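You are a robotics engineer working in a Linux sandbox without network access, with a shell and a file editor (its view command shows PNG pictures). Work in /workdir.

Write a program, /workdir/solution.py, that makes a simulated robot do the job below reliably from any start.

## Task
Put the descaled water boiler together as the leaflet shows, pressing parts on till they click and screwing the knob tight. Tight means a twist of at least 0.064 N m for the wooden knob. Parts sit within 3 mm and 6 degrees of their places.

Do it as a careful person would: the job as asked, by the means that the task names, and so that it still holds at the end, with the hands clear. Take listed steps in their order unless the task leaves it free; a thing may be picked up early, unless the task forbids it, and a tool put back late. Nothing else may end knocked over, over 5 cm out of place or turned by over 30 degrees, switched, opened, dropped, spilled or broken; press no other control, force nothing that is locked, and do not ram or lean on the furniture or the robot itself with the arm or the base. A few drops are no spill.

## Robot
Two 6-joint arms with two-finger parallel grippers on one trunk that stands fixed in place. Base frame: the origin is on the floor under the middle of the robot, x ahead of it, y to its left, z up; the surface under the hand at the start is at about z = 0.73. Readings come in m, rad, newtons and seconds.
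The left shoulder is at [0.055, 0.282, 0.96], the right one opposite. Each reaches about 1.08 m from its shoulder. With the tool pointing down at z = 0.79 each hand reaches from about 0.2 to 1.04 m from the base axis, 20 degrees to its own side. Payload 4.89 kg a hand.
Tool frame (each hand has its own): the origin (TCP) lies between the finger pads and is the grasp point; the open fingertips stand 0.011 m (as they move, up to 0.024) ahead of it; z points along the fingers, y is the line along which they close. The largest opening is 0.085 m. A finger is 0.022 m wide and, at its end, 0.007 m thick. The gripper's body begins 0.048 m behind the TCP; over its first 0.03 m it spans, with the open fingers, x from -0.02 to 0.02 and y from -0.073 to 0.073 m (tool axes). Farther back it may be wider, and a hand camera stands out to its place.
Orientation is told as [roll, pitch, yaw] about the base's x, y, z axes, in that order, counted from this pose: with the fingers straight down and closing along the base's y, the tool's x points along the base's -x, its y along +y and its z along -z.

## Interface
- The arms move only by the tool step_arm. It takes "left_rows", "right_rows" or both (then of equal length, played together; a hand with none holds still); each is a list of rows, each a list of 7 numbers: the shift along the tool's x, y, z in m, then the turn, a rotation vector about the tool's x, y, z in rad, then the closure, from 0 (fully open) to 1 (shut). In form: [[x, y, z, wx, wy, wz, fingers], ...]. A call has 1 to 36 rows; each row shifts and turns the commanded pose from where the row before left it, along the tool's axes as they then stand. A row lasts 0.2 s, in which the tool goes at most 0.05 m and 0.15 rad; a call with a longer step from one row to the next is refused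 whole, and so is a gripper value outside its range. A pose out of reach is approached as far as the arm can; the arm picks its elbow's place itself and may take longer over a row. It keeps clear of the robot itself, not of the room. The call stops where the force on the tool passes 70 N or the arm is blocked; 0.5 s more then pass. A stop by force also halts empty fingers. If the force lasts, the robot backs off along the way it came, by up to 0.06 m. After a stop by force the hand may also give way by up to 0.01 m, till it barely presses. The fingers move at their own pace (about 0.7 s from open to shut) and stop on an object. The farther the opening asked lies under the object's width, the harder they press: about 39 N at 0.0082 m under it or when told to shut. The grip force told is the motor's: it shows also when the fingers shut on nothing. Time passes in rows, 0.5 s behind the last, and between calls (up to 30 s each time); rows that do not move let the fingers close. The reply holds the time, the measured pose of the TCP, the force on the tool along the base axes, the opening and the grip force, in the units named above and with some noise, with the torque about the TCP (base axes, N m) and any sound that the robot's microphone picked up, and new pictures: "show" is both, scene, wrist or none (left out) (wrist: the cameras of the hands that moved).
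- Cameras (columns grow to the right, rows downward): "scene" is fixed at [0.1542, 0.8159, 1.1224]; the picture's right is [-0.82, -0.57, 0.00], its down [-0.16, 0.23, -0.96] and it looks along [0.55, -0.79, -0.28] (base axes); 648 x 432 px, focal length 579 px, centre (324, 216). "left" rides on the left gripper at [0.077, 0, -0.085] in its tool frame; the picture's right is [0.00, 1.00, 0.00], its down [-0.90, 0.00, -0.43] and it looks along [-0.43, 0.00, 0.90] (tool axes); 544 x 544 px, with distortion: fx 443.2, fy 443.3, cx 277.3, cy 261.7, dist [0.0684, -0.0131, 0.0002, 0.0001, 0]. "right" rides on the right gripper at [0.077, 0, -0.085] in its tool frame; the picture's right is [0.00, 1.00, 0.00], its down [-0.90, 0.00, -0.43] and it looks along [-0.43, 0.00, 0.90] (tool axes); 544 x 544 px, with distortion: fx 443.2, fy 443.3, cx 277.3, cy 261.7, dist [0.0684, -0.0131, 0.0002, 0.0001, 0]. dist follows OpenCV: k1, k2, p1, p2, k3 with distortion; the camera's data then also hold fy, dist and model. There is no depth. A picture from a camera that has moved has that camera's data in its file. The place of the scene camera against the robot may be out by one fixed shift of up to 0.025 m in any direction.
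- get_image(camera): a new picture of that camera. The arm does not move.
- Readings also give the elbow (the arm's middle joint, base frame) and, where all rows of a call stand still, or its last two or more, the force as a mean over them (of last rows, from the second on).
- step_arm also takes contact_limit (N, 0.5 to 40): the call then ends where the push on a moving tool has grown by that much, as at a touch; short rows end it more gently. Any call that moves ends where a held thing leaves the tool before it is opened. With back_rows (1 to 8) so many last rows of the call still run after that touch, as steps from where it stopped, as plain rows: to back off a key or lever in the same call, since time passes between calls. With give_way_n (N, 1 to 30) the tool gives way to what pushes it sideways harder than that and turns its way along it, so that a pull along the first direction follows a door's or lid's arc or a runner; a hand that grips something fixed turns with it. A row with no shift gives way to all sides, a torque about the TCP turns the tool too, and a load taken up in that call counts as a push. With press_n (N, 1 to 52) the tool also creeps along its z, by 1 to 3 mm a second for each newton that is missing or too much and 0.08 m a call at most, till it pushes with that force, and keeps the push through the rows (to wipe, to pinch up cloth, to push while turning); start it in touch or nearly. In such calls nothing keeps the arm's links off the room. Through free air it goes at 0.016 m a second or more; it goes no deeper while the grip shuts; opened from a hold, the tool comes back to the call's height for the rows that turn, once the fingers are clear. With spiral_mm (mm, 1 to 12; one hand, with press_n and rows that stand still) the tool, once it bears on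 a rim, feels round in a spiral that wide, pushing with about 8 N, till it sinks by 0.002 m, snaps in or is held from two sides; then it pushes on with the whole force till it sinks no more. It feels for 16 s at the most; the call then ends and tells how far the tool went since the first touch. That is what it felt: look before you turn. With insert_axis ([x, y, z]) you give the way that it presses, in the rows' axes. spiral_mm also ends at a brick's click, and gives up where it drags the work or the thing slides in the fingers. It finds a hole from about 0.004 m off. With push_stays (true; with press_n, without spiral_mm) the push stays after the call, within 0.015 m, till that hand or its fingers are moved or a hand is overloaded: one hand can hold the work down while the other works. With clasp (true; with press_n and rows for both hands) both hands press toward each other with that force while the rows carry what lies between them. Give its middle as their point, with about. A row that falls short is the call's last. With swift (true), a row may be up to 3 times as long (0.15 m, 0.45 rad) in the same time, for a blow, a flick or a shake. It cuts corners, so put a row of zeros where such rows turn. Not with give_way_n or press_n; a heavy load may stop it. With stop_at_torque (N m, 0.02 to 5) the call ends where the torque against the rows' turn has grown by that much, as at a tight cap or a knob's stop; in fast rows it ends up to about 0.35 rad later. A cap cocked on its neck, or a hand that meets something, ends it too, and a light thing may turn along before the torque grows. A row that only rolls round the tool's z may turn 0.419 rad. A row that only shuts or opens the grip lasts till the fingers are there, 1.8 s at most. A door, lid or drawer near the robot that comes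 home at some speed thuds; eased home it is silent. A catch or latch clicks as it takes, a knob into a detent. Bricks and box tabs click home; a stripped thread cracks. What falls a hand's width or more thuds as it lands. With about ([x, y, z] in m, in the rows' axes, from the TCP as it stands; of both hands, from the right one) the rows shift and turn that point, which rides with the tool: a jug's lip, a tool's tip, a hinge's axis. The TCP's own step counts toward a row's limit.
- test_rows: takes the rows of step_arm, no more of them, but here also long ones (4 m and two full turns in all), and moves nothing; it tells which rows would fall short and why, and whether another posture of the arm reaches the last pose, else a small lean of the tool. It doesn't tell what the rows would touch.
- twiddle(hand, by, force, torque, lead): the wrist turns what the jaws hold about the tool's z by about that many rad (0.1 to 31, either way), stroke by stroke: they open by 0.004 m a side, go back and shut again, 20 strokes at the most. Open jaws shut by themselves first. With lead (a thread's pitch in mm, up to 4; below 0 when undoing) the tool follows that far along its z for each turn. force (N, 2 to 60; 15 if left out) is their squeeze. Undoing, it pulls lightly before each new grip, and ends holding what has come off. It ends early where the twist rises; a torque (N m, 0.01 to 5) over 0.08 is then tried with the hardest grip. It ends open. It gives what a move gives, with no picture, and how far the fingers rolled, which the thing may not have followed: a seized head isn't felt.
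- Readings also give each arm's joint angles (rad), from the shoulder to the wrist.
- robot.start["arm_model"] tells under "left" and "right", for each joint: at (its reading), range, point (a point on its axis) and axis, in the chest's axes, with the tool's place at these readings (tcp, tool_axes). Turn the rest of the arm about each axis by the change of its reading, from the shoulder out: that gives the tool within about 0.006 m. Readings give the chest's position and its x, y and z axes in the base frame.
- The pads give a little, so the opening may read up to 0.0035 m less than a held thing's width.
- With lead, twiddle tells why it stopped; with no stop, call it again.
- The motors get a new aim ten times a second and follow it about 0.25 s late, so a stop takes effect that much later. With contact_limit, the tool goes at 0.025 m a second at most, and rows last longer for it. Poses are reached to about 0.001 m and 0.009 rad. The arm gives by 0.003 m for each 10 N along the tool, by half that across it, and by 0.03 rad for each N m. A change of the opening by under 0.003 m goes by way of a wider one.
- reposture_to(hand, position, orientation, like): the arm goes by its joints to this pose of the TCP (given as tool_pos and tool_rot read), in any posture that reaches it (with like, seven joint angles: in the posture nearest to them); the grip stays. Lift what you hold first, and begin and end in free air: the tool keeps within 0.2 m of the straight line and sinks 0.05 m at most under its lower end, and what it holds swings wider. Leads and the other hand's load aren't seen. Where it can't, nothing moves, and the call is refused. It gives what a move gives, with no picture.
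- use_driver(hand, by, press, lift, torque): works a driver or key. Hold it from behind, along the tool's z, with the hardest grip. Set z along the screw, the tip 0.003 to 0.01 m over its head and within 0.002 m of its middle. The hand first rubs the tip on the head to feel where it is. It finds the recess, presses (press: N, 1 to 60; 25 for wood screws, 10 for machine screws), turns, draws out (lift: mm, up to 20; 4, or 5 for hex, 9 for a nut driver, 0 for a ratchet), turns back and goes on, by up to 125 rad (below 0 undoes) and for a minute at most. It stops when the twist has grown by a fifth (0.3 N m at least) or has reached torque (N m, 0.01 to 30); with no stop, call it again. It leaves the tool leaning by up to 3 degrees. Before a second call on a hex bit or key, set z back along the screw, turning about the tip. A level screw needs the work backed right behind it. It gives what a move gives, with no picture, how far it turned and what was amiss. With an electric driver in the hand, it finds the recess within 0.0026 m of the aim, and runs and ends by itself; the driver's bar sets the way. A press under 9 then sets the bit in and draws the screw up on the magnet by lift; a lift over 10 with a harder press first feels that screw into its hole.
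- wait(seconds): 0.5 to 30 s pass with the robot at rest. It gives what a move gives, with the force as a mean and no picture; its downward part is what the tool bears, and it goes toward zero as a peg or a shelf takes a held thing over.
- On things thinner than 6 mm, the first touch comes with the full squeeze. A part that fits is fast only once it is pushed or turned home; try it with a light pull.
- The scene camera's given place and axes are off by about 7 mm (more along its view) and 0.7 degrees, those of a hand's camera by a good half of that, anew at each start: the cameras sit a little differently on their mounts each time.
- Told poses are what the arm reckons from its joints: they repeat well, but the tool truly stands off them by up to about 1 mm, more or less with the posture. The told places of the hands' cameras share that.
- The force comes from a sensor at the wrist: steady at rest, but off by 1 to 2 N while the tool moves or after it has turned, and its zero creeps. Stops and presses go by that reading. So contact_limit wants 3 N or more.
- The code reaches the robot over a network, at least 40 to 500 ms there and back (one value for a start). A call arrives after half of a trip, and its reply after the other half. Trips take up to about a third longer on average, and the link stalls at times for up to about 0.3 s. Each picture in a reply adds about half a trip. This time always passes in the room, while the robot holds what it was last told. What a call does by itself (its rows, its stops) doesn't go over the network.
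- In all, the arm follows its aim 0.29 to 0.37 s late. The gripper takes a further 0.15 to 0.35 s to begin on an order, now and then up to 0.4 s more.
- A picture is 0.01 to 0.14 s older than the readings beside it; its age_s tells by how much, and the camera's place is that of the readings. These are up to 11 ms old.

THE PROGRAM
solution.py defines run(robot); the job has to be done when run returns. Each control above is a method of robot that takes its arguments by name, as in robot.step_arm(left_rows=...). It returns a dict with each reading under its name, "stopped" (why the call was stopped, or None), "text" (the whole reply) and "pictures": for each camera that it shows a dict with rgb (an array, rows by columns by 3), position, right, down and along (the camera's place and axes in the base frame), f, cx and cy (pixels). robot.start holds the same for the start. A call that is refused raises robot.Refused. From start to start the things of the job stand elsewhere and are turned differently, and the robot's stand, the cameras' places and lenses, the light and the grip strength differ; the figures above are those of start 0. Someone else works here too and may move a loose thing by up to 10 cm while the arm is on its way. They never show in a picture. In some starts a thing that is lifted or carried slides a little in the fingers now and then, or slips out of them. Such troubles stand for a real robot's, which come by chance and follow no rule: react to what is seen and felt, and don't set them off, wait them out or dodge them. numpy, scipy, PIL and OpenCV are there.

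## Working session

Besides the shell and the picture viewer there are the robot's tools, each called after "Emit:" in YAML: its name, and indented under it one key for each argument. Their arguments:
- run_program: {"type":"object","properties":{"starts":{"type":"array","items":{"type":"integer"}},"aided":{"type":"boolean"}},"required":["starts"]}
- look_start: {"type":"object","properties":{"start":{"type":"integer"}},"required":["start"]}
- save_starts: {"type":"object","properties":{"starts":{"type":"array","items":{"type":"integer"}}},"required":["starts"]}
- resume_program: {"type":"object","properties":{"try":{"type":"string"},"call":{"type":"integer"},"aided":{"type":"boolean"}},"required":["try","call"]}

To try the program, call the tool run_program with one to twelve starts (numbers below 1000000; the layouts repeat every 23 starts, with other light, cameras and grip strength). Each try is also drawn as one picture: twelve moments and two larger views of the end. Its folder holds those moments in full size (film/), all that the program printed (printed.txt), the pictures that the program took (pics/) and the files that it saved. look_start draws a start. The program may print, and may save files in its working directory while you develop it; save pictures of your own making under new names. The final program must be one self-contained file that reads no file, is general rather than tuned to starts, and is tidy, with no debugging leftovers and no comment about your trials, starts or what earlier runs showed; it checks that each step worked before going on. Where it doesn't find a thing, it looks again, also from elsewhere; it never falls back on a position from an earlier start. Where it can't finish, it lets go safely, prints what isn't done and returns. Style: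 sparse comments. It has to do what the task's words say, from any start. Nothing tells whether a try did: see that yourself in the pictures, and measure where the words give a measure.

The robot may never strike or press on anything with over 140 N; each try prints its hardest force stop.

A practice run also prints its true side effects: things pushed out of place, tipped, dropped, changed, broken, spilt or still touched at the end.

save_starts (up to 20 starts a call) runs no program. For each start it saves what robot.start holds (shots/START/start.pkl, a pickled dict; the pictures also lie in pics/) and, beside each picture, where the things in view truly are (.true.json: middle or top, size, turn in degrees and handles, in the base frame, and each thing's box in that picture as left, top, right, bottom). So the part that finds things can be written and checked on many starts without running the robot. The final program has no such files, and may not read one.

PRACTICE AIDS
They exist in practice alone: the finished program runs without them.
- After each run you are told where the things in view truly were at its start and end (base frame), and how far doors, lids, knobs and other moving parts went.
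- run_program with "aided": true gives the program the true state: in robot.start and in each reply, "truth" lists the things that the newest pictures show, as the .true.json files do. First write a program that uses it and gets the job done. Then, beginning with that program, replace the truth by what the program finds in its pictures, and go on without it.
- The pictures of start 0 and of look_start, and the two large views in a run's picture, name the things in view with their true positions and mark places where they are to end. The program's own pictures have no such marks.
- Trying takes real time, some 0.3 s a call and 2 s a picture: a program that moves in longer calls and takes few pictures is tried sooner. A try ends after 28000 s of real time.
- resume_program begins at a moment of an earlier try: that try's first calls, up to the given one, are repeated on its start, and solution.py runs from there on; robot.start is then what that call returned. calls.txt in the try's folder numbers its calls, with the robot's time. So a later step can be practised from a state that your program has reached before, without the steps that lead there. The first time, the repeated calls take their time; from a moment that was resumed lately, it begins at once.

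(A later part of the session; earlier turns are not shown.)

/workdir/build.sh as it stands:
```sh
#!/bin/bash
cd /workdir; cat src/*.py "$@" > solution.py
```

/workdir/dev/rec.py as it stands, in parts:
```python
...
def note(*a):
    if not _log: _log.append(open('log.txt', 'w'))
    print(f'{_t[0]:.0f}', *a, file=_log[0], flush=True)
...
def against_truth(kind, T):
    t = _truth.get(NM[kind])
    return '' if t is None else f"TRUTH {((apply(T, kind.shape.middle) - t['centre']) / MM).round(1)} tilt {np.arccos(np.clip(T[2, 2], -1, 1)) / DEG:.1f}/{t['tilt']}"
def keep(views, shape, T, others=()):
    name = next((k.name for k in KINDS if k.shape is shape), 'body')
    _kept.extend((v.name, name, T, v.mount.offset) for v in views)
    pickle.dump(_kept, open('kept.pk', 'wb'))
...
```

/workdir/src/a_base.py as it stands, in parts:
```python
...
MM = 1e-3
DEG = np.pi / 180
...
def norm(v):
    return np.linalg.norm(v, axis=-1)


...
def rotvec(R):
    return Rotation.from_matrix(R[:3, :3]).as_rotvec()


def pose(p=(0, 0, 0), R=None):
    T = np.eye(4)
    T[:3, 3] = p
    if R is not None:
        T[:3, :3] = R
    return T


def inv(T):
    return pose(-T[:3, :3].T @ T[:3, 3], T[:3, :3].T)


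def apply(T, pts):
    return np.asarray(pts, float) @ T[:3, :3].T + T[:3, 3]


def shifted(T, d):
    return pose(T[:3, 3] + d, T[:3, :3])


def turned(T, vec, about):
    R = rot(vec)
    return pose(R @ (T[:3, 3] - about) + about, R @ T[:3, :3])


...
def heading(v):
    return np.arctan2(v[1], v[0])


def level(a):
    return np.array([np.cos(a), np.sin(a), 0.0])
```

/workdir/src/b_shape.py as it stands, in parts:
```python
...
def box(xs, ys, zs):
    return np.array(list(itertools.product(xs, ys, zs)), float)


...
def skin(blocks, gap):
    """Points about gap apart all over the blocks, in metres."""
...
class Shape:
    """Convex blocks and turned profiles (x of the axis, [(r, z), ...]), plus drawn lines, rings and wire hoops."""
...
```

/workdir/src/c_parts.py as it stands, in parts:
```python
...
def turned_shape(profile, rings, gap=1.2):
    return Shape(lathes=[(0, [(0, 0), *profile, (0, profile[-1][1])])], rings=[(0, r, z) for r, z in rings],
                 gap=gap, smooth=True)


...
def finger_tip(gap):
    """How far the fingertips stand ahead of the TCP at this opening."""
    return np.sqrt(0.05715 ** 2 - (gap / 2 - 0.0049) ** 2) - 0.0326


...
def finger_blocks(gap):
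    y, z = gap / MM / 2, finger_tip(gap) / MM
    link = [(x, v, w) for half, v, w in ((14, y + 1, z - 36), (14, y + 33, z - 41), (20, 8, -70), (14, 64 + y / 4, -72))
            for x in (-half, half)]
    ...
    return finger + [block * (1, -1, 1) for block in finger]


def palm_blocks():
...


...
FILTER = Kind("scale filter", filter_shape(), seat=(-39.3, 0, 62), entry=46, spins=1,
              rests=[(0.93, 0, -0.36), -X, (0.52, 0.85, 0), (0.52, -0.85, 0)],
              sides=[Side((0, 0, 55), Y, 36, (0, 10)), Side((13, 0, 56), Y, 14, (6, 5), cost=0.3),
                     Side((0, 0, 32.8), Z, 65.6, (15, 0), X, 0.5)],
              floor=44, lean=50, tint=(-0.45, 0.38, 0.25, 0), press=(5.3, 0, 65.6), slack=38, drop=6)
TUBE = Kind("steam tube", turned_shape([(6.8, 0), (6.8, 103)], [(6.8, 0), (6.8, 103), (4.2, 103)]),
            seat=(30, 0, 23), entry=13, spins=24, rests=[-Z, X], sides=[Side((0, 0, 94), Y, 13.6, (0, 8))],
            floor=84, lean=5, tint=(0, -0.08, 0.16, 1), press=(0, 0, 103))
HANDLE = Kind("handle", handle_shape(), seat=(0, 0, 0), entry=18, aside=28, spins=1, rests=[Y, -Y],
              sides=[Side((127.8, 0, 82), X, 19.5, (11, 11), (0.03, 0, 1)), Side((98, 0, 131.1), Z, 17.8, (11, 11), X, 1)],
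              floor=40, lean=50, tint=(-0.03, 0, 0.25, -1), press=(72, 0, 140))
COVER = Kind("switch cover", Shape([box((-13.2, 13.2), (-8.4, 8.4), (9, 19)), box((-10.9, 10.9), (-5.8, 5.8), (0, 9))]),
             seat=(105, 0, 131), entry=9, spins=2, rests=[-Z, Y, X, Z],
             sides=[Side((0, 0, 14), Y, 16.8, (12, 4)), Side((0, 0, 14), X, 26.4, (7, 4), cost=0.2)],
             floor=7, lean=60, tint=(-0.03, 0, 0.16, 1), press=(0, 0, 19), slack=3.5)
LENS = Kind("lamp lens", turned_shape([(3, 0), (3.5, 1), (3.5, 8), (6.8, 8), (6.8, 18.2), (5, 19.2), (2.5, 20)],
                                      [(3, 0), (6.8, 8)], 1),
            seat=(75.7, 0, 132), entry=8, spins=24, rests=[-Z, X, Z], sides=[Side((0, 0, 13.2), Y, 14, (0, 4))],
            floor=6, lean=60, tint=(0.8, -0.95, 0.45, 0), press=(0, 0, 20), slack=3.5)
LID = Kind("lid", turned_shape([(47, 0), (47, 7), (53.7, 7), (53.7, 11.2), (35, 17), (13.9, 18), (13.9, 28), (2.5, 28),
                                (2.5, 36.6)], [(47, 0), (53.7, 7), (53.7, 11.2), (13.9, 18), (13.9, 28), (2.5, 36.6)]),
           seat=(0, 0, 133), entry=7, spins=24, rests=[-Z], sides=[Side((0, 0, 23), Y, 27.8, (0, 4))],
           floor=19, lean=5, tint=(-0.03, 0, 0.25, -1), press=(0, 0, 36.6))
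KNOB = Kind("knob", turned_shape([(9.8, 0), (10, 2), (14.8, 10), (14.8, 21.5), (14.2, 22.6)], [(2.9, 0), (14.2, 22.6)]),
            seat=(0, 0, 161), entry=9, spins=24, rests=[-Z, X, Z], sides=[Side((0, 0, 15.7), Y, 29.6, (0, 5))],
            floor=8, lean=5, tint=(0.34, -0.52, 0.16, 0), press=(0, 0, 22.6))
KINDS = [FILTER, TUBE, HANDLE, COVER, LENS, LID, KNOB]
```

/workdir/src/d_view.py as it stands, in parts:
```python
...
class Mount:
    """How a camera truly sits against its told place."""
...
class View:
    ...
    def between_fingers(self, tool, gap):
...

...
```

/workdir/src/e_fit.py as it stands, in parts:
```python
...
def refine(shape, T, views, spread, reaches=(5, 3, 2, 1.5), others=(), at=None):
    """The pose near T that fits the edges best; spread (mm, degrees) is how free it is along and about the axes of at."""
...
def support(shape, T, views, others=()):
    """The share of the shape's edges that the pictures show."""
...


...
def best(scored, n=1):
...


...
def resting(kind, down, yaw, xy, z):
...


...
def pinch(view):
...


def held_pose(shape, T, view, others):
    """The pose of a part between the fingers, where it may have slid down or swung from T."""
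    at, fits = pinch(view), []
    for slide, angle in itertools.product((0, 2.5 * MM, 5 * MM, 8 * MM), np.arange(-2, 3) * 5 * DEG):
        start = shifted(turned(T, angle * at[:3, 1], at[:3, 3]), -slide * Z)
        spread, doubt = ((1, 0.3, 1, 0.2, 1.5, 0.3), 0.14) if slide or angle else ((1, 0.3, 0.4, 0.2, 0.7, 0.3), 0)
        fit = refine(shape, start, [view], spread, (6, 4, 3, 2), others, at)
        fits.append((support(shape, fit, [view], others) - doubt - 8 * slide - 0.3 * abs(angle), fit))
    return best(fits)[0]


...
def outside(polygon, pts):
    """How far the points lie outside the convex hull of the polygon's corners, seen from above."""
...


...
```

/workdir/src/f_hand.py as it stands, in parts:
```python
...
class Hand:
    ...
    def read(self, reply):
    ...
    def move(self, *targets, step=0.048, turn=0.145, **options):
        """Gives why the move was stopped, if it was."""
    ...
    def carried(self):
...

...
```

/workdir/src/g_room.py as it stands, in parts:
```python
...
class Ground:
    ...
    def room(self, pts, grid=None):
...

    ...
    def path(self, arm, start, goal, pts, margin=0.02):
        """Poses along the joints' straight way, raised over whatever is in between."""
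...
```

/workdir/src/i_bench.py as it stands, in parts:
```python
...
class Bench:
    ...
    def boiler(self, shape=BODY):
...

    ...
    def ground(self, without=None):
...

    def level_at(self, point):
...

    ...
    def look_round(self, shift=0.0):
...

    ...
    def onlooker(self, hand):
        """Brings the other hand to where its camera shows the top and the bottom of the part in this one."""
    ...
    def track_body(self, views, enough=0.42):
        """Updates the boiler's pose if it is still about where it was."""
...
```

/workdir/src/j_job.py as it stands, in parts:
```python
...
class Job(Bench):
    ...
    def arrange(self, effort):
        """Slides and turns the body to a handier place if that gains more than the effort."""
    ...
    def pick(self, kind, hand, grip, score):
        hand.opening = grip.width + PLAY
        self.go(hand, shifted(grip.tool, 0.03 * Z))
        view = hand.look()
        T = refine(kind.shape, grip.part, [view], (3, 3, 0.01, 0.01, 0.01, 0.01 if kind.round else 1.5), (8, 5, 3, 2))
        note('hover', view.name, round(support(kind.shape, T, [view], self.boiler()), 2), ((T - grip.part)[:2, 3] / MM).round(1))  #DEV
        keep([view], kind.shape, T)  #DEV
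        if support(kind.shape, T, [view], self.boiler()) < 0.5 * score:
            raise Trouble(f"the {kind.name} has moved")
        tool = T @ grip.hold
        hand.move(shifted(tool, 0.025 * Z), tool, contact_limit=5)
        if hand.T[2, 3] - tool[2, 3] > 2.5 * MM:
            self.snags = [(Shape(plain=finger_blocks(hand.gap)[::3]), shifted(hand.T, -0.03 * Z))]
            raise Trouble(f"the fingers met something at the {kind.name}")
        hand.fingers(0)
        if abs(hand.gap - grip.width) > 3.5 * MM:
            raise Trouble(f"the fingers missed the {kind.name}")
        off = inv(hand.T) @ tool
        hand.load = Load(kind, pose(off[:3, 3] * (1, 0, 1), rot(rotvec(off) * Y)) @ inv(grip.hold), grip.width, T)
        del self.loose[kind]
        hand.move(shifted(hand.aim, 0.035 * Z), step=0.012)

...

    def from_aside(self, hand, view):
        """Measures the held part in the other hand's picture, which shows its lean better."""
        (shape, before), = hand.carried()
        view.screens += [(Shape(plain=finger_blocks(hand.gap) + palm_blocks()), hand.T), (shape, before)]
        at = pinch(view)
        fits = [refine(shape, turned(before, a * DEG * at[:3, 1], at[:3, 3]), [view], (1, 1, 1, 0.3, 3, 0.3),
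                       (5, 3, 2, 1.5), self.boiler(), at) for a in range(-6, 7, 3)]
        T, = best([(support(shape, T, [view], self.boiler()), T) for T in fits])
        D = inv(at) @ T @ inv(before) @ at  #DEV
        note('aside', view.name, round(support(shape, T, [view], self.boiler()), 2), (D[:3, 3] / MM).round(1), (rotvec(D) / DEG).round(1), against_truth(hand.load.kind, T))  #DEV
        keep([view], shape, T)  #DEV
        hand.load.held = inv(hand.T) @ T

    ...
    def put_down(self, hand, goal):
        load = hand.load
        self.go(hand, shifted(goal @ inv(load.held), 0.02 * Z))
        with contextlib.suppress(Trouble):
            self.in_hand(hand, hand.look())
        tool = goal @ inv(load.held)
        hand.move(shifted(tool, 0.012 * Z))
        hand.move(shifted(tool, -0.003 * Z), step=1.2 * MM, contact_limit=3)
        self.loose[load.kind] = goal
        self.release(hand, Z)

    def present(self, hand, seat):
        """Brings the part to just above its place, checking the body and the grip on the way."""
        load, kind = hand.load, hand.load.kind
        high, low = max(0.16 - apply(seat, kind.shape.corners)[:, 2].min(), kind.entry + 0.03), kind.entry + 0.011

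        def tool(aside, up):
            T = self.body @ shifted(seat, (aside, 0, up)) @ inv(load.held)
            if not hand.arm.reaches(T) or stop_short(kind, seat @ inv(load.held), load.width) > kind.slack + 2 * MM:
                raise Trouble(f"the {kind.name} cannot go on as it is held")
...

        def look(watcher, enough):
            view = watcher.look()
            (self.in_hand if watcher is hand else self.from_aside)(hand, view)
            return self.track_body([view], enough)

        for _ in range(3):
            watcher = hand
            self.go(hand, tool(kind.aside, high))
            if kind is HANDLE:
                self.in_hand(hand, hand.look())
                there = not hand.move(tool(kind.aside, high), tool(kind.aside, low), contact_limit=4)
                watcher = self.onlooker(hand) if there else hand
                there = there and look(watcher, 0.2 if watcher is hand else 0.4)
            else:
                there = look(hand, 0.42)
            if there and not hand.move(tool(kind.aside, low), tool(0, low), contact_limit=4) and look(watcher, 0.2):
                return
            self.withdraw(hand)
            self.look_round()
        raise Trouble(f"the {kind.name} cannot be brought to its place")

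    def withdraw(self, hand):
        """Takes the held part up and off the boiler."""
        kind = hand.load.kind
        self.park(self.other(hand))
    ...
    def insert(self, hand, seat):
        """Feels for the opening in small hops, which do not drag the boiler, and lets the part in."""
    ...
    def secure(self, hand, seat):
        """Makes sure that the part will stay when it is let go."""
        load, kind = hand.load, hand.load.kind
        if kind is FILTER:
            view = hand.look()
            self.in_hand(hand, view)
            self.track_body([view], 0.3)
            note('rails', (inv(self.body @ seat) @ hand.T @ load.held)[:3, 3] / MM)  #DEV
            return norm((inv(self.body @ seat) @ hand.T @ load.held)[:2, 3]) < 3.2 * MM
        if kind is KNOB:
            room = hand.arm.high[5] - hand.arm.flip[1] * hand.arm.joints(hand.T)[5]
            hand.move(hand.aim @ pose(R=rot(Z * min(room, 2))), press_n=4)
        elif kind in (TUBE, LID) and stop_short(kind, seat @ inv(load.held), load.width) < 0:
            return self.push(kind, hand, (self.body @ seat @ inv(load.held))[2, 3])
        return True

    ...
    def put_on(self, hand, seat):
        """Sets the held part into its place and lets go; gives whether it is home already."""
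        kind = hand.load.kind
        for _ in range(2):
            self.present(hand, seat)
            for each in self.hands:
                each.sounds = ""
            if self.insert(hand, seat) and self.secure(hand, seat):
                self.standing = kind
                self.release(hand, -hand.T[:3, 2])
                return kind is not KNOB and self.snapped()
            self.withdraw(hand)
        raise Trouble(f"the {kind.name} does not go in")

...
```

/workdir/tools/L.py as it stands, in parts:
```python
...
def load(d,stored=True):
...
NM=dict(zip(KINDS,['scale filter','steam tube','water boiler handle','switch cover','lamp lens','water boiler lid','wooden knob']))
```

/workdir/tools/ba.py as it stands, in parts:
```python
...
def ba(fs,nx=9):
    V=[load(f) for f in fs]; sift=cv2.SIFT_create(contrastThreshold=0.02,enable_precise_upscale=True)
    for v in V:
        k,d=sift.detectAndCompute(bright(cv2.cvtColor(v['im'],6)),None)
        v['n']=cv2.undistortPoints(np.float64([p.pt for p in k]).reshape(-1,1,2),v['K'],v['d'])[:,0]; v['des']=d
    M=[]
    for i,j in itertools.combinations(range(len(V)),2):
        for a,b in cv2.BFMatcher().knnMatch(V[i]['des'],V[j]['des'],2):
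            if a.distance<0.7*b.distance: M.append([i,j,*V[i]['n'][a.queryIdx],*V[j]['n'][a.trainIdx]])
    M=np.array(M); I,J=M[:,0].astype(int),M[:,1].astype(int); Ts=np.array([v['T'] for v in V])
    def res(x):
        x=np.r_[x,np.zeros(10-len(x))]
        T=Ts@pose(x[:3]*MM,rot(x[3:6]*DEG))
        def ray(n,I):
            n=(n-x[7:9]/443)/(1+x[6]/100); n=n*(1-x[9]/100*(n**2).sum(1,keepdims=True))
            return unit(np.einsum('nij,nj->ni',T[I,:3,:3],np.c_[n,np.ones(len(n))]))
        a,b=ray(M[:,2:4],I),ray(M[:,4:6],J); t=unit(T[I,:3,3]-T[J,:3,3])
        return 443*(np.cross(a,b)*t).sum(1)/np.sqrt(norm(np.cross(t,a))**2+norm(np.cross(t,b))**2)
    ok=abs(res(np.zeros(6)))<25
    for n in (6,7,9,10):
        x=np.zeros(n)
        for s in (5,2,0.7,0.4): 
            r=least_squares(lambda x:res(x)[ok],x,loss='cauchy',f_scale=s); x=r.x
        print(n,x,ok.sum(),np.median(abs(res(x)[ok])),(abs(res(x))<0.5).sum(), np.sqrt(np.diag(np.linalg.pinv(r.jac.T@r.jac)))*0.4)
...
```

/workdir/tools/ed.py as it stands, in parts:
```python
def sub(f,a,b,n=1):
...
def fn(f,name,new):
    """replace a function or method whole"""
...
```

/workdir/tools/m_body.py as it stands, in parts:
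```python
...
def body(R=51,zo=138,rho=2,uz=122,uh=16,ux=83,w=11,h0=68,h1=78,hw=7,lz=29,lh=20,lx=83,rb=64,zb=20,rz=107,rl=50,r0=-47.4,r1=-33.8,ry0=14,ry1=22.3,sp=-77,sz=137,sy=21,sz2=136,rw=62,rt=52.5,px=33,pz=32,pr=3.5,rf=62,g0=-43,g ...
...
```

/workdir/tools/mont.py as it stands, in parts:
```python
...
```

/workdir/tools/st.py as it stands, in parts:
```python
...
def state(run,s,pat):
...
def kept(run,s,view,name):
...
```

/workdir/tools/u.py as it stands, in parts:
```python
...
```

View /workdir/v/a.png

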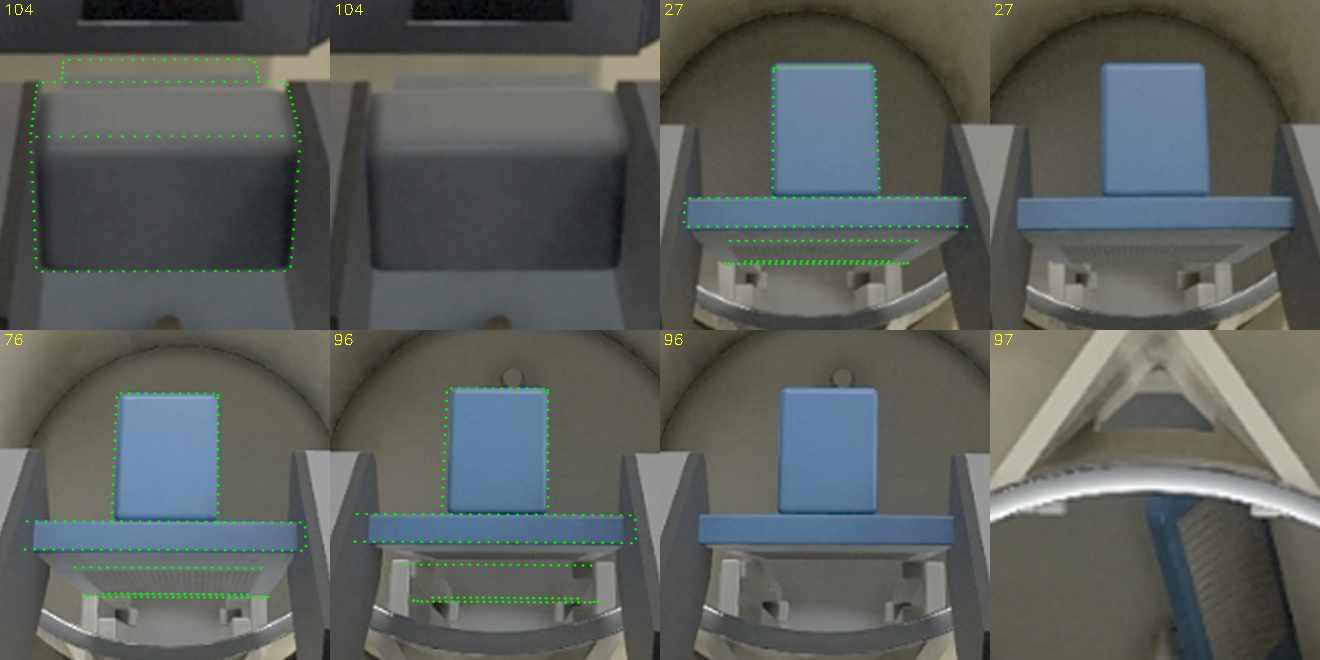

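```bash
cd /workdir/tools; cat > ih.py <<'EOF'
import re
from L import *
def inhand(kind,pat='02*'):
    out=[]
    for d in sorted(glob.glob(f'/workdir/runs/{pat}')):
        if not os.path.exists(d+'/kept.pk'): continue
        ids=[int(m) for m in re.findall(r'in hand (\d+)',open(d+'/log.txt').read())]
        K=pickle.load(open(d+'/kept.pk','rb'))
        for i in ids:
            name,T0=[(n,T) for j,n,T,o in K if j==i and n!='body'][0]
            if name!=kind.name: continue
            p=pickle.load(open(f'{d}/v{i:03d}.pkl','rb')); pic=dict(p['pic']); pic['rgb']=cv2.imdecode(pic['rgb'],1)
            m=Mount(); m.offset=p['offset']; v=View(pic,m); v.told=p['tool']@p['camera']; v.between_fingers(p['tool'],p['gap']); v.tool=p['tool']; v.gap=p['gap']
            t={t['name']:t for t in p['truth'] or []}.get(NM[kind])
            if t: v.name=f"{d.split('/')[-1]}:{i}"; out.append((v,T0,t))
    return out
EOF
cat > /tmp/t.py <<'EOF'
import sys; sys.path.insert(0,'/workdir/tools')
from ih import *
def ev(k,shape,D):
    r=[]
    for v,T0,t in D:
        T0=shifted(T0,(t['centre']-apply(T0,k.shape.middle))*[0,0,1])
        T=refine(shape,T0,[v],(1,0.3,3,0.2,0.7,0.3),(6,4,3,2),(),pinch(v))
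        r.append([support(shape,T,[v]),*((apply(T,k.shape.middle)-t['centre'])@v.tool[:3,:3]/MM)])
    r=np.array(r); return f"sup {r[:,0].mean():.3f} mean {r[:,1:].mean(0).round(2)} sd {r[:,1:].std(0).round(2)}"
D=inhand(COVER); print(len(D))
for a,b,lo,hi,px,py,pz in [(13.2,8.4,9,19,10.9,5.8,0),(12.8,8,9.4,18.6,10.9,5.8,0),(12.8,7.8,9.4,18.4,10.7,5.6,0.3),(13,7.7,9.6,18.4,10.7,5.5,0.3),(12.6,7.7,9.6,18.4,10.5,5.5,0.3),(12.6,7.5,9.8,18.2,10.5,5.3,0.5),(12.4,7.7,9.6,18.4,10.5,5.5,0.3)]:
    print(a,b,lo,hi,px,py,pz,ev(COVER,Shape([box((-a,a),(-b,b),(lo,hi)),box((-px,px),(-py,py),(pz,lo))]),D))
D=inhand(LENS); print(len(D))
for prof in [[(3,0),(3.5,1),(3.5,8),(6.8,8),(6.8,18.2),(5,19.2),(2.5,20)],[(3,0),(3.5,1),(3.5,8),(6.6,8),(6.6,18.2),(5,19.2),(2.5,20)],[(3,0),(3.5,1),(3.5,8),(6.8,8),(6.8,17.2),(5,19),(2.5,20)],[(3,0),(3.5,1),(3.5,8),(6.8,8),(6.8,16),(5,18.5),(2.5,19.8)],[(3,0),(3.5,1),(3.5,8),(6.9,8),(6.9,15),(5,18),(2.5,19.6)]]:
    print(prof[3:],ev(LENS,turned_shape(prof,[(3,0),prof[3]],1),D))
for k in (FILTER,TUBE,LID,KNOB): print(k.name,ev(k,k.shape,inhand(k)))
EOF
python3 /tmp/t.py
```

```text
35
13.2 8.4 9 19 10.9 5.8 0 sup 0.475 mean [-0.85 -0.17  1.62] sd [1.1  0.37 0.84]
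12.8 8 9.4 18.6 10.9 5.8 0 sup 0.500 mean [ 0.38 -0.19 -0.35] sd [1.17 0.38 1.08]
12.8 7.8 9.4 18.4 10.7 5.6 0.3 sup 0.494 mean [ 0.59 -0.18 -0.93] sd [1.02 0.38 0.96]
13 7.7 9.6 18.4 10.7 5.5 0.3 sup 0.505 mean [ 0.15 -0.15 -0.38] sd [0.9  0.38 0.94]
12.6 7.7 9.6 18.4 10.5 5.5 0.3 sup 0.482 mean [ 0.76 -0.2  -1.24] sd [1.25 0.46 1.22]
12.6 7.5 9.8 18.2 10.5 5.3 0.5 sup 0.495 mean [ 1.05 -0.19 -1.68] sd [0.93 0.42 1.27]
12.4 7.7 9.6 18.4 10.5 5.5 0.3 sup 0.492 mean [ 0.82 -0.16 -1.29] sd [1.39 0.43 1.48]
38
[(6.8, 8), (6.8, 18.2), (5, 19.2), (2.5, 20)] sup 0.588 mean [-0.89 -0.16  1.2 ] sd [0.56 0.48 0.78]
[(6.6, 8), (6.6, 18.2), (5, 19.2), (2.5, 20)] sup 0.593 mean [-0.43 -0.11  0.53] sd [0.49 0.45 0.83]
[(6.8, 8), (6.8, 17.2), (5, 19), (2.5, 20)] sup 0.544 mean [-0.34 -0.18  0.  ] sd [0.52 0.48 0.75]
[(6.8, 8), (6.8, 16), (5, 18.5), (2.5, 19.8)] sup 0.492 mean [-0.05 -0.2  -0.74] sd [0.65 0.52 1.  ]
[(6.9, 8), (6.9, 15), (5, 18), (2.5, 19.6)] sup 0.448 mean [-0.16 -0.22 -0.54] sd [0.69 0.54 1.12]
scale filter sup 0.592 mean [ 0.21 -0.19 -0.6 ] sd [1.01 0.56 0.85]
steam tube sup 0.600 mean [-0.24 -0.14 -0.07] sd [0.77 0.6  0.56]
lid sup 0.655 mean [ 0.07 -0.1   0.39] sd [0.42 0.47 0.43]
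knob sup 0.593 mean [-0.48 -0.3   0.95] sd [0.41 0.42 0.54]
```

```bash
cd /workdir/tools && cat > /tmp/e.py <<'EOF'
from ed import *
sub('c_parts','Shape([box((-13.2, 13.2), (-8.4, 8.4), (9, 19)), box((-10.9, 10.9), (-5.8, 5.8), (0, 9))])','Shape([box((-13, 13), (-7.9, 7.9), (9.5, 18.5)), box((-10.8, 10.8), (-5.6, 5.6), (0.2, 9.5))])')
sub('c_parts','(6.8, 8), (6.8, 18.2), (5, 19.2)','(6.6, 8), (6.6, 17.8), (5, 19.1)')
sub('c_parts','[(3, 0), (6.8, 8)]','[(3, 0), (6.6, 8)]')
sub('c_parts','(14.8, 10), (14.8, 21.5), (14.2, 22.6)], [(2.9, 0), (14.2, 22.6)]','(14.7, 10), (14.7, 21.5), (14.1, 22.6)], [(2.9, 0), (14.1, 22.6)]')
fn('e_fit','held_pose','''
def held_pose(shape, T, view, others):
    """The pose of a part between the fingers: close to T unless it has clearly slid."""
    near = refine(shape, T, [view], (1, 0.3, 0.4, 0.2, 0.7, 0.3), (6, 4, 3, 2), others, pinch(view))
    fits = [(support(shape, near, [view], others) + 0.03, near)]
    for slide in np.arange(4) * 3 * MM:
        fit = refine(shape, shifted(T, -slide * Z), [view], (3, 0.3, 3, 0.2, 1, 0.3), (8, 6, 4, 3, 2), others, pinch(view))
        fits.append((support(shape, fit, [view], others), fit if norm((fit - near)[:3, 3]) > 2.2 * MM else near))
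    return best(fits)[0]
''')
EOF
PYTHONPATH=. python3 /tmp/e.py; cat > /tmp/t.py <<'EOF'
import sys; sys.path.insert(0,'/workdir/tools')
from ih import *
for k in KINDS:
  for v,T0,t in inhand(k):
    T=held_pose(k.shape,T0,v,())
    er=lambda T:(apply(T,k.shape.middle)-t['centre'])/MM
    e=lambda T:f"{support(k.shape,T,[v]):.2f} {er(T).round(1)} {np.arccos(min(T[2,2],1))/DEG:.1f}/{t['tilt']}"
    if norm((T-T0)[:3,3])>2*MM or norm(er(T))>2.8: print(v.name,k.name[-6:],e(T0),'->',e(T))
EOF
python3 /tmp/t.py
```

```text
020_start28:88 filter 0.43 [ 0.3 -0.6 -0.1] 0.6/0 -> 0.50 [-0.  -0.8  2.7] 0.6/0
020_start28:89 filter 0.34 [ 0.4 -0.2  0.2] 0.2/0 -> 0.46 [0.6 0.1 3.2] 1.8/0
021_start20:27 filter 0.52 [-0.2 -0.7  1.7] 0.6/1 -> 0.63 [-0.1  0.5  5.2] 2.0/1
021_start20:28 filter 0.59 [-1.  -0.3  1.2] 0.5/0 -> 0.64 [-0.9 -0.   3.8] 0.4/0
021_start22:55 filter 0.66 [0.3 0.2 3.4] 0.3/1 -> 0.67 [0.4 0.1 3.3] 0.4/1
021_start35:48 filter 0.29 [ 0.9 -1.9  4.9] 68.0/62 -> 0.62 [ 2.3 -1.3 -0.6] 65.8/62
021_start39:30 filter 0.57 [-1.2 -0.5  4.4] 1.3/1 -> 0.62 [-0.6 -0.1  1.4] 0.4/1
021_start39:31 filter 0.58 [-0.7 -0.7  2.9] 0.1/1 -> 0.62 [-0.4 -0.5 -0.1] 1.9/1
023_start0:32 filter 0.63 [ 0.5 -0.3  0.5] 0.1/0 -> 0.66 [ 0.7 -0.1  3.7] 0.2/0
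023_start20:27 filter 0.58 [-0.8 -0.3  1.1] 0.8/1 -> 0.63 [-0.7 -0.1  3.8] 0.8/1
023_start22:34 filter 0.60 [-0.6 -0.5  2.9] 0.2/1 -> 0.61 [-0.6 -0.4  3. ] 0.2/1
023_start29:76 filter 0.62 [0.7 1.2 7.4] 0.7/1 -> 0.62 [0.7 1.2 7.3] 0.8/1
023_start29:95 filter 0.37 [0.6 5.6 8.8] 0.8/6 -> 0.53 [0.4 4.  1.6] 0.4/6
023_start29:96 filter 0.44 [0.4 6.4 8.5] 0.8/6 -> 0.49 [0.3 6.1 3.4] 1.6/6
023_start31:27 filter 0.55 [-0.3 -0.5  0.7] 0.3/0 -> 0.62 [-0.7 -0.3  5.2] 0.1/0
023_start31:28 filter 0.57 [-0.1  0.2  0.9] 0.2/0 -> 0.62 [-0.5  0.5  4.9] 0.3/0
023_start34:35 filter 0.49 [ 0.3 -0.3  0.5] 0.2/0 -> 0.55 [ 0.4 -0.6  3.9] 0.2/0
020_start32:36 m tube 0.52 [ 0.4 -2.3 -2.6] 0.1/0 -> 0.61 [ 0.2 -0.7 -0.2] 0.7/0
021_start17:41 m tube 0.25 [-0.3  0.4 -0.1] 0.2/0 -> 0.27 [-1.3  0.6 -0. ] 1.2/0
021_start22:62 m tube 0.27 [-0.6 -0.2  0.1] 0.1/0 -> 0.32 [-3.2  0.5  1.7] 1.6/0
021_start39:37 m tube 0.58 [ 0.4 -0.6  0.4] 0.2/0 -> 0.62 [2.  0.2 1.5] 1.2/0
020_start32:40 handle 0.39 [-4.  -1.2  1.3] 0.2/2 -> 0.38 [-3.9 -1.2  1.3] 0.3/2
020_start25:53  cover 0.47 [-0.  -0.8 -0.7] 0.6/1 -> 0.53 [ 0.6 -1.9  1.4] 0.3/1
020_start32:70  cover 0.48 [ 0.3 -0.3 -2.2] 0.6/0 -> 0.65 [-0.3 -0.6 -8.3] 1.3/0
020_start32:71  cover 0.45 [ 0.4 -0.4 -2.1] 0.7/0 -> 0.70 [-0.3 -0.5 -8.8] 1.2/0
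020_start27:59 p lens 0.52 [ 0.7  0.3 -1.3] 0.1/1 -> 0.59 [ 1.9  1.2 -3.8] 0.2/1
020_start27:60 p lens 0.44 [ 0.7 -0.3 -1.1] 0.2/1 -> 0.57 [ 1.9  0.6 -3. ] 0.3/1
021_start0:72 p lens 0.31 [-0.1  1.1  3.9] 0.1/0 -> 0.56 [-0.   0.5 -0.8] 0.3/0
021_start0:73 p lens 0.30 [0.7 0.7 4. ] 0.0/0 -> 0.58 [ 0.8 -1.   0.3] 0.1/0
021_start0:74 p lens 0.25 [0.1 0.7 4.1] 0.3/0 -> 0.55 [ 0.1  0.3 -0.1] 0.3/0
021_start0:75 p lens 0.34 [0.6 1.1 4.6] 0.2/0 -> 0.58 [ 0.5 -1.1  2.2] 0.1/0
021_start0:76 p lens 0.25 [ 1.  -0.3  4. ] 0.3/0 -> 0.61 [ 1.8  0.  -2.3] 0.4/0
021_start0:80 p lens 0.49 [ 0.1 -0.6 -0.6] 0.3/1 -> 0.62 [-0.2  1.5 -2.6] 0.5/1
021_start38:62 p lens 0.56 [ 0.9  0.  -0.4] 0.3/2 -> 0.62 [ 2.1 -0.1 -2.9] 0.5/2
023_start20:57 p lens 0.44 [-1.1  0.5 -0.2] 0.3/1 -> 0.59 [-1.  -0.5 -2.9] 0.3/1
023_start20:58 p lens 0.41 [-0.6  0.1 -0.2] 0.2/1 -> 0.60 [-0.6 -0.8 -2.1] 0.2/1
023_start31:56 p lens 0.45 [ 0.2  0.5 -0.2] 0.3/0 -> 0.57 [ 1.7 -0.1 -3.2] 0.4/0
023_start33:72 p lens 0.41 [ 0.3  0.2 -0.8] 0.3/1 -> 0.56 [ 0.6  1.3 -3.1] 0.3/1
023_start34:62 p lens 0.51 [-0.1 -0.2  0.3] 0.3/2 -> 0.66 [-0.   2.3 -0.8] 0.2/2
023_start34:63 p lens 0.46 [ 0.3 -0.2  0.1] 0.4/2 -> 0.58 [ 0.3  2.4 -0.9] 0.4/2
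023_start35:61 p lens 0.56 [ 0.8  0.2 -0.2] 0.5/0 -> 0.70 [ 1.5  0.6 -2.2] 0.5/0
021_start38:110 lid 0.28 [-1.5  3.9 -1.2] 2.3/2 -> 0.48 [ 1.4 -0.9 -0.9] 2.9/2
```

```bash
cd /workdir/tools && cat > /tmp/e.py <<'EOF'
from ed import *
fn('e_fit','held_pose','''
def held_pose(shape, T, at, view, others, angles=(0,)):
    """The pose of a part pinched at at, where it may have slid down from T or swung by about one of the angles."""
    fits = []
    for slide, angle in itertools.product((0, 2.5 * MM, 5 * MM, 8 * MM), angles):
        if len(angles) > 1:
            spread, doubt = (1, 1, 1, 0.3, 3, 0.3), 0.04 * (slide > 0) + 0.004 * abs(angle)
        else:
            spread, doubt = ((1, 0.3, 1, 0.2, 1.5, 0.3), 0.14 + 8 * slide) if slide else ((1, 0.3, 0.4, 0.2, 0.7, 0.3), 0)
        start = shifted(turned(T, angle * DEG * at[:3, 1], at[:3, 3]), -slide * Z)
        fit = refine(shape, start, [view], spread, (6, 4, 3, 2, 1.5), others, at)
        fits.append((support(shape, fit, [view], others) - doubt, fit))
    return best(fits)[0]
''')
fn('e_fit','pinch','')
fn('j_job','from_aside','')
fn('j_job','in_hand','''
    def in_hand(self, hand, watcher):
        """Measures how the part sits in the fingers; the other hand's camera shows its lean better. Gives the view."""
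        (shape, before), = hand.carried()
        view, at = watcher.look(), hand.T @ pose((0, 0, finger_tip(hand.gap) - 8 * MM))
        if watcher is not hand:
            view.screens += [(Shape(plain=finger_blocks(hand.gap) + palm_blocks()), hand.T), (shape, before)]
        T = held_pose(shape, before, at, view, self.boiler(), (0,) if watcher is hand else range(-9, 10, 3))
        D = inv(at) @ T @ inv(before) @ at  #DEV
        note('in hand' if watcher is hand else 'aside', view.name, round(support(shape, T, [view], self.boiler()), 2), (D[:3, 3] / MM).round(1), (rotvec(D) / DEG).round(1), against_truth(hand.load.kind, T))  #DEV
        keep([view], shape, T)  #DEV
        hand.load.held = inv(hand.T) @ T
        return view
''')
sub('j_job','''        with contextlib.suppress(Trouble):
            self.in_hand(hand, hand.look())
''','''        self.in_hand(hand, hand)
''')
sub('j_job','''        def look(watcher, enough):
            view = watcher.look()
            (self.in_hand if watcher is hand else self.from_aside)(hand, view)
            return self.track_body([view], enough)
''','''        def look(watcher, enough):
            return self.track_body([self.in_hand(hand, watcher)], enough)
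''')
sub('j_job','self.in_hand(hand, hand.look())\n                there','self.in_hand(hand, hand)\n                there')
sub('j_job','''                there = look(hand, 0.42)
            if there and not hand.move(tool(kind.aside, low), tool(0, low), contact_limit=4) and look(watcher, 0.2):
                return
            self.withdraw(hand)
            self.look_round()
''','''                there = look(hand, 0.42)
                if there and doubtful:
                    self.in_hand(hand, self.onlooker(hand))
            if there and not hand.move(tool(kind.aside, low), tool(0, low), contact_limit=4) and look(watcher, 0.2):
                return
            self.withdraw(hand)
            doubtful |= there
            if not there:
                self.look_round()
''')
sub('j_job','def present(self, hand, seat):','def present(self, hand, seat, doubtful):')
sub('j_job','''        for _ in range(2):
            self.present(hand, seat)''','''        for doubtful in (False, True):
            self.present(hand, seat, doubtful)''')
sub('j_job','''            view = hand.look()
            self.in_hand(hand, view)
            self.track_body([view], 0.3)
            note('rails', (inv(self.body @ seat) @ hand.T @ load.held)[:3, 3] / MM)  #DEV
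            return norm((inv(self.body @ seat) @ hand.T @ load.held)[:2, 3]) < 3.2 * MM
''','''            start, pushes = hand.aim, []
            for side in (-1, 1, 0):
                hand.move(*[start @ pose(side * 2.2 * MM * Y)] * 4, step=1.2 * MM)
                pushes.append(hand.force @ start[:3, 1])
            note('rails', np.round(pushes, 1))  #DEV
            return pushes[0] - pushes[1] > 1.0
''')
sub('j_job','''        if kind is FILTER:
            start''','''        if kind is FILTER:  # the rails bear on it from both sides
            start''')
EOF
PYTHONPATH=. python3 /tmp/e.py; cat > mc.py <<'EOF'
"""random displacements of parts: is there a plan?"""
from st import *
import warnings; warnings.simplefilter('ignore')
L.note=lambda *a:None
rng=np.random.default_rng(int(sys.argv[1])); n=bad=0; t0=time.time()
ds=[d for d in sorted(glob.glob('/workdir/runs/02[13]_*')) if glob.glob(d+'/state_*attempt_filter*')]
while time.time()-t0<float(sys.argv[2]):
    d=ds[rng.integers(len(ds))]; run,s=d.split('/')[-1].split('_start')
    job,_=state(run,s,'attempt_filter'); k=KINDS[rng.choice([0,2,3,4,5,6])]
    if k not in job.loose: continue
    job.fitted=KINDS[:KINDS.index(k)]
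    for f in job.fitted: job.loose.pop(f,None)
    g=job.ground(k); p=apply(job.loose[k],k.shape.middle)+rng.uniform(0.03,0.1)*level(rng.uniform(0,7))
    r=rng.integers(len(k.rests)) if rng.random()<0.5 and k is not HANDLE else np.argmin(k.rests@job.loose[k][2,:3])
    if k is HANDLE: T=turned(shifted(job.loose[k],(p-apply(job.loose[k],k.shape.middle))*[1,1,0]),Z*rng.normal(0,0.6),p)
    else: T=resting(k,k.rests[r],rng.uniform(0,7),p,job.level_at(p))
    pts=apply(T,skin([q/MM for q in k.shape.pieces],3))
    if not -1.5*MM<g.room(pts,g.near)<1.5*MM or outside(job.table,p)>0: continue
    job.loose[k]=T; n+=1; steps=[]
    def sb(hand,tools,width,goal): job.body=goal
    job.shift_body=sb
    for i in range(6):
        plan=job.plan(k)
        if plan.cost>4 and job.arrange(1 if plan.cost>12 else 2): steps.append('arr'); continue
        steps.append(round(plan.cost,1))
        if plan.direct: break
        job.loose[k]=plan.goal
    if not(plan.direct and plan.hand) or len(steps)>4:
        bad+=1; print(s,k.name,r,p,'yaw',round(heading(T[:3,2])/DEG),'body',job.body[:2,3],round(heading(job.body[:3,0])/DEG),steps,flush=True)
        pickle.dump((run,s,KINDS.index(k),T),open(f'/tmp/bad{sys.argv[1]}_{bad}.pk','wb'))
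print(n,bad)
EOF
export OMP_NUM_THREADS=1 OPENBLAS_NUM_THREADS=1; (python3 mc.py 1 400 > /tmp/m1 2>&1 &) ; python3 mc.py 2 400 2>&1 | sed 's/np.float64//g'; sleep 15; sed 's/np.float64//g' /tmp/m1
```

```text
20 switch cover 2 [ 0.9541 -0.3129  0.742 ] yaw 103 body [0.7238 0.0272] -91 [inf]
39 knob 1 [0.6933 0.0803 0.7482] yaw -155 body [ 0.7228 -0.041 ] -152 [inf]
216 2
208 0
```

```bash
cd /workdir; ./build.sh dev/rec.py; python3 -c "import solution"
```

```text
(no output)
```

Emit:
run_program:
  starts: [61,62,41,42,44,46,52,49]
  aided: true

```text
start 61: the program ran to its end; ended at 888 s after 331 calls; force stops 0; side effects: none; picture: runs/024_start61/film.png
truly, at the start (base frame, m): water boiler body middle [0.8, -0.072, 0.8], turned 172.0 degrees; scale filter middle [0.6, 0.209, 0.742], turned -15.0 degrees; steam tube middle [0.706, 0.092, 0.789], turned -81.0 degrees; water boiler handle middle [0.756, -0.306, 0.75], turned -92.0 degrees; switch cover middle [0.86, -0.409, 0.747], turned 88.0 degrees; lamp lens middle [0.771, -0.382, 0.748], turned 36.0 degrees; water boiler lid middle [0.892, 0.291, 0.755], turned -78.0 degrees; wooden knob middle [0.878, 0.149, 0.749], turned -16.0 degrees; boiler handle board middle [0.77, -0.359, 0.738], turned -92.0 degrees; boiler lid board middle [0.761, 0.192, 0.744], turned -81.0 degrees
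truly, at the end (base frame, m): water boiler body middle [0.707, -0.066, 0.8], turned -127.0 degrees; water boiler handle middle [0.647, -0.145, 0.807], turned -127.0 degrees; switch cover middle [0.643, -0.15, 0.872], turned 53.0 degrees; lamp lens middle [0.661, -0.126, 0.872], turned 102.0 degrees; water boiler lid middle [0.707, -0.065, 0.882], turned -168.0 degrees; wooden knob middle [0.707, -0.065, 0.903], turned -39.0 degrees
truly, parts that move: kettle lid turns from 0 (shut) to 82 (open) degrees: -0 at the start, -0 to -0 on the way, -0 at the end
trying again: the lid slipped out of the fingers
fitted 7 pics 102 cpu 97

start 62: the program ran to its end; ended at 723 s after 269 calls; force stops 0; side effects: none; picture: runs/024_start62/film.png
truly, at the start (base frame, m): water boiler body middle [0.781, -0.1, 0.8], turned -93.0 degrees; scale filter middle [0.686, 0.244, 0.742], turned -134.0 degrees; steam tube middle [0.679, 0.099, 0.789], turned -92.0 degrees; water boiler handle middle [0.772, -0.327, 0.75], turned -91.0 degrees; switch cover middle [0.899, -0.466, 0.747], turned 65.0 degrees; lamp lens middle [0.716, -0.396, 0.748], turned 101.0 degrees; water boiler lid middle [0.848, 0.13, 0.756], turned 43.0 degrees; wooden knob middle [0.64, 0.063, 0.749], turned 91.0 degrees; boiler handle board middle [0.786, -0.38, 0.738], turned -91.0 degrees; boiler lid board middle [0.752, 0.187, 0.744], turned -92.0 degrees
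truly, at the end (base frame, m): water boiler body middle [0.718, -0.038, 0.8], turned -125.0 degrees; water boiler handle middle [0.662, -0.118, 0.807], turned -125.0 degrees; switch cover middle [0.658, -0.123, 0.872], turned 55.0 degrees; lamp lens middle [0.675, -0.098, 0.872], turned 171.0 degrees; water boiler lid middle [0.719, -0.036, 0.882], turned 23.0 degrees; wooden knob middle [0.719, -0.036, 0.903], turned 135.0 degrees
truly, parts that move: kettle lid turns from 0 (shut) to 82 (open) degrees: -0 at the start, -0 to -0 on the way, -0 at the end
fitted 7 pics 74 cpu 54

start 41: the program ran to its end; ended at 674 s after 245 calls; force stops 0; side effects: none; picture: runs/024_start41/film.png
truly, at the start (base frame, m): water boiler body middle [0.654, 0.026, 0.8], turned -114.0 degrees; scale filter middle [0.528, 0.446, 0.739], turned -24.0 degrees; steam tube middle [0.597, 0.203, 0.789], turned -91.0 degrees; water boiler handle middle [0.639, -0.2, 0.75], turned -86.0 degrees; switch cover middle [0.623, -0.353, 0.747], turned -121.0 degrees; lamp lens middle [0.628, -0.282, 0.748], turned 31.0 degrees; water boiler lid middle [0.718, 0.273, 0.756], turned 25.0 degrees; wooden knob middle [0.539, 0.291, 0.749], turned -141.0 degrees; boiler handle board middle [0.658, -0.25, 0.738], turned -86.0 degrees; boiler lid board middle [0.668, 0.292, 0.744], turned -91.0 degrees
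truly, at the end (base frame, m): water boiler body middle [0.653, 0.027, 0.8], turned -164.0 degrees; water boiler handle middle [0.559, 0.0, 0.807], turned -164.0 degrees; switch cover middle [0.553, -0.002, 0.872], turned -163.0 degrees; lamp lens middle [0.582, 0.006, 0.872], turned 67.0 degrees; water boiler lid middle [0.655, 0.028, 0.882], turned -50.0 degrees; wooden knob middle [0.655, 0.028, 0.903], turned 144.0 degrees
truly, parts that move: kettle lid turns from 0 (shut) to 82 (open) degrees: -0 at the start, -0 to -0 on the way, -0 at the end
trying again: the fingers missed the lamp lens
fitted 7 pics 74 cpu 57

start 42: the program ran to its end; ended at 854 s after 295 calls; force stops 0; side effects: none; picture: runs/024_start42/film.png
truly, at the start (base frame, m): water boiler body middle [0.764, 0.099, 0.8], turned -99.0 degrees; scale filter middle [0.699, 0.307, 0.742], turned 138.0 degrees; steam tube middle [0.634, 0.302, 0.789], turned -92.0 degrees; water boiler handle middle [0.688, -0.113, 0.75], turned -94.0 degrees; switch cover middle [0.797, -0.253, 0.747], turned -37.0 degrees; lamp lens middle [0.613, -0.201, 0.748], turned 68.0 degrees; water boiler lid middle [0.833, 0.284, 0.756], turned 95.0 degrees; wooden knob middle [0.679, 0.268, 0.749], turned 80.0 degrees; boiler handle board middle [0.7, -0.166, 0.738], turned -94.0 degrees; boiler lid board middle [0.708, 0.389, 0.744], turned -92.0 degrees; cup middle [0.964, -0.017, 0.767], turned -86.0 degrees; saucer middle [0.963, 0.0, 0.741], turned -90.0 degrees
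truly, at the end (base frame, m): water boiler body middle [0.763, 0.101, 0.8], turned -101.0 degrees; water boiler handle middle [0.745, 0.004, 0.807], turned -101.0 degrees; switch cover middle [0.744, -0.002, 0.872], turned -101.0 degrees; lamp lens middle [0.75, 0.027, 0.872], turned -107.0 degrees; water boiler lid middle [0.764, 0.102, 0.882], turned 85.0 degrees; wooden knob middle [0.764, 0.102, 0.903], turned 70.0 degrees
truly, parts that move: kettle lid turns from 0 (shut) to 82 (open) degrees: -0 at the start, -0 to -0 on the way, -0 at the end; kettle switch turns from 0 (shut) to 14 (open) degrees: 0 at the start, 0 to 0 on the way, 0 at the end
trying again: the lid slipped out of the fingers
fitted 7 pics 95 cpu 117

start 44: the program ran to its end; ended at 954 s after 338 calls; force stops 0; side effects: none; picture: runs/024_start44/film.png
truly, at the start (base frame, m): water boiler body middle [0.812, 0.145, 0.8], turned -80.0 degrees; scale filter middle [0.812, 0.306, 0.742], turned 62.0 degrees; steam tube middle [0.69, 0.317, 0.789], turned -91.0 degrees; water boiler handle middle [0.748, -0.077, 0.75], turned -83.0 degrees; switch cover middle [0.797, -0.23, 0.747], turned 76.0 degrees; lamp lens middle [0.779, -0.191, 0.748], turned -4.0 degrees; water boiler lid middle [0.867, 0.521, 0.756], turned 102.0 degrees; wooden knob middle [0.712, 0.459, 0.749], turned -141.0 degrees; boiler handle board middle [0.769, -0.127, 0.738], turned -83.0 degrees; boiler lid board middle [0.761, 0.406, 0.744], turned -91.0 degrees
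truly, at the end (base frame, m): water boiler body middle [0.739, 0.125, 0.8], turned -154.0 degrees; water boiler handle middle [0.65, 0.082, 0.807], turned -154.0 degrees; switch cover middle [0.645, 0.08, 0.872], turned 25.0 degrees; lamp lens middle [0.672, 0.092, 0.872], turned 21.0 degrees; water boiler lid middle [0.74, 0.126, 0.882], turned 35.0 degrees; wooden knob middle [0.74, 0.126, 0.903], turned 178.0 degrees
truly, parts that move: kettle lid turns from 0 (shut) to 82 (open) degrees: -0 at the start, -0 to -0 on the way, -0 at the end; kettle switch turns from 0 (shut) to 14 (open) degrees: 0 at the start, 0 to 0 on the way, 0 at the end
trying again: the lid slipped out of the fingers
fitted 7 pics 119 cpu 118

start 46: the program ran to its end; ended at 716 s after 263 calls; force stops 0; side effects: none; picture: runs/024_start46/film.png
truly, at the start (base frame, m): water boiler body middle [0.633, 0.011, 0.8], turned -88.0 degrees; scale filter middle [0.487, 0.128, 0.742], turned 81.0 degrees; steam tube middle [0.522, 0.21, 0.789], turned -91.0 degrees; water boiler handle middle [0.577, -0.187, 0.75], turned -91.0 degrees; switch cover middle [0.617, -0.373, 0.747], turned 101.0 degrees; lamp lens middle [0.693, -0.347, 0.748], turned -142.0 degrees; water boiler lid middle [0.689, 0.342, 0.756], turned -67.0 degrees; wooden knob middle [0.57, 0.35, 0.749], turned -152.0 degrees; boiler handle board middle [0.591, -0.239, 0.738], turned -91.0 degrees; kettle lid middle [0.99, -0.306, 0.924], turned to -0.0 degrees (shut 0.0, open 82.0); boiler lid board middle [0.594, 0.298, 0.744], turned -91.0 degrees; cup middle [0.864, -0.117, 0.767], turned -86.0 degrees; saucer middle [0.863, -0.1, 0.741], turned -90.0 degrees; electric kettle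 middle [0.985, -0.34, 0.831], turned -99.0 degrees
truly, at the end (base frame, m): water boiler body middle [0.62, 0.072, 0.8], turned -95.0 degrees; water boiler handle middle [0.611, -0.027, 0.807], turned -96.0 degrees; switch cover middle [0.611, -0.033, 0.872], turned 85.0 degrees; lamp lens middle [0.614, -0.003, 0.872], turned -34.0 degrees; water boiler lid middle [0.621, 0.073, 0.882], turned -104.0 degrees; wooden knob middle [0.621, 0.073, 0.903], turned 172.0 degrees
truly, parts that move: kettle lid turns from 0 (shut) to 82 (open) degrees: -0 at the start, -0 to -0 on the way, -0 at the end; kettle switch turns from 0 (shut) to 14 (open) degrees: 0 at the start, 0 to 0 on the way, 0 at the end
trying again: the scale filter slipped out of the fingers
fitted 7 pics 87 cpu 75

start 52: the program ran to its end; ended at 816 s after 291 calls; force stops 0; side effects: none; picture: runs/024_start52/film.png
truly, at the start (base frame, m): water boiler body middle [0.731, 0.023, 0.8], turned -97.0 degrees; scale filter middle [0.816, 0.211, 0.742], turned -47.0 degrees; steam tube middle [0.68, 0.21, 0.789], turned -92.0 degrees; water boiler handle middle [0.678, -0.191, 0.75], turned -93.0 degrees; switch cover middle [0.709, -0.409, 0.738], turned -168.0 degrees; lamp lens middle [0.804, -0.334, 0.748], turned 124.0 degrees; water boiler lid middle [0.836, 0.355, 0.756], turned 176.0 degrees; wooden knob middle [0.764, 0.105, 0.741], turned 79.0 degrees; boiler handle board middle [0.69, -0.244, 0.738], turned -93.0 degrees; boiler lid board middle [0.753, 0.298, 0.744], turned -92.0 degrees
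truly, at the end (base frame, m): water boiler body middle [0.643, 0.023, 0.8], turned -126.0 degrees; water boiler handle middle [0.585, -0.056, 0.807], turned -127.0 degrees; switch cover middle [0.581, -0.061, 0.872], turned -127.0 degrees; lamp lens middle [0.599, -0.037, 0.872], turned 178.0 degrees; water boiler lid middle [0.644, 0.025, 0.882], turned 140.0 degrees; wooden knob middle [0.644, 0.025, 0.903], turned 157.0 degrees
truly, parts that move: kettle lid turns from 0 (shut) to 82 (open) degrees: -0 at the start, -0 to -0 on the way, -0 at the end
fitted 7 pics 81 cpu 89

start 49: the program ran to its end; ended at 793 s after 286 calls; force stops 0; side effects: none; picture: runs/024_start49/film.png
truly, at the start (base frame, m): water boiler body middle [0.738, 0.115, 0.8], turned -111.0 degrees; scale filter middle [0.638, 0.252, 0.739], turned 52.0 degrees; steam tube middle [0.66, 0.314, 0.789], turned -99.0 degrees; water boiler handle middle [0.71, -0.103, 0.75], turned -93.0 degrees; switch cover middle [0.557, -0.177, 0.738], turned 79.0 degrees; lamp lens middle [0.618, -0.235, 0.748], turned 144.0 degrees; water boiler lid middle [0.765, 0.3, 0.756], turned 50.0 degrees; wooden knob middle [0.686, 0.45, 0.749], turned 29.0 degrees; boiler lid board middle [0.743, 0.391, 0.744], turned -99.0 degrees; boiler handle board middle [0.723, -0.156, 0.738], turned -93.0 degrees
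truly, at the end (base frame, m): water boiler body middle [0.742, 0.112, 0.8], turned -114.0 degrees; water boiler handle middle [0.702, 0.022, 0.807], turned -114.0 degrees; switch cover middle [0.699, 0.016, 0.872], turned -114.0 degrees; lamp lens middle [0.712, 0.044, 0.872], turned -161.0 degrees; water boiler lid middle [0.742, 0.113, 0.882], turned 24.0 degrees; wooden knob middle [0.742, 0.113, 0.903], turned -27.0 degrees
truly, parts that move: kettle lid turns from 0 (shut) to 82 (open) degrees: -0 at the start, -0 to -0 on the way, -0 at the end
fitted 7 pics 74 cpu 62
```

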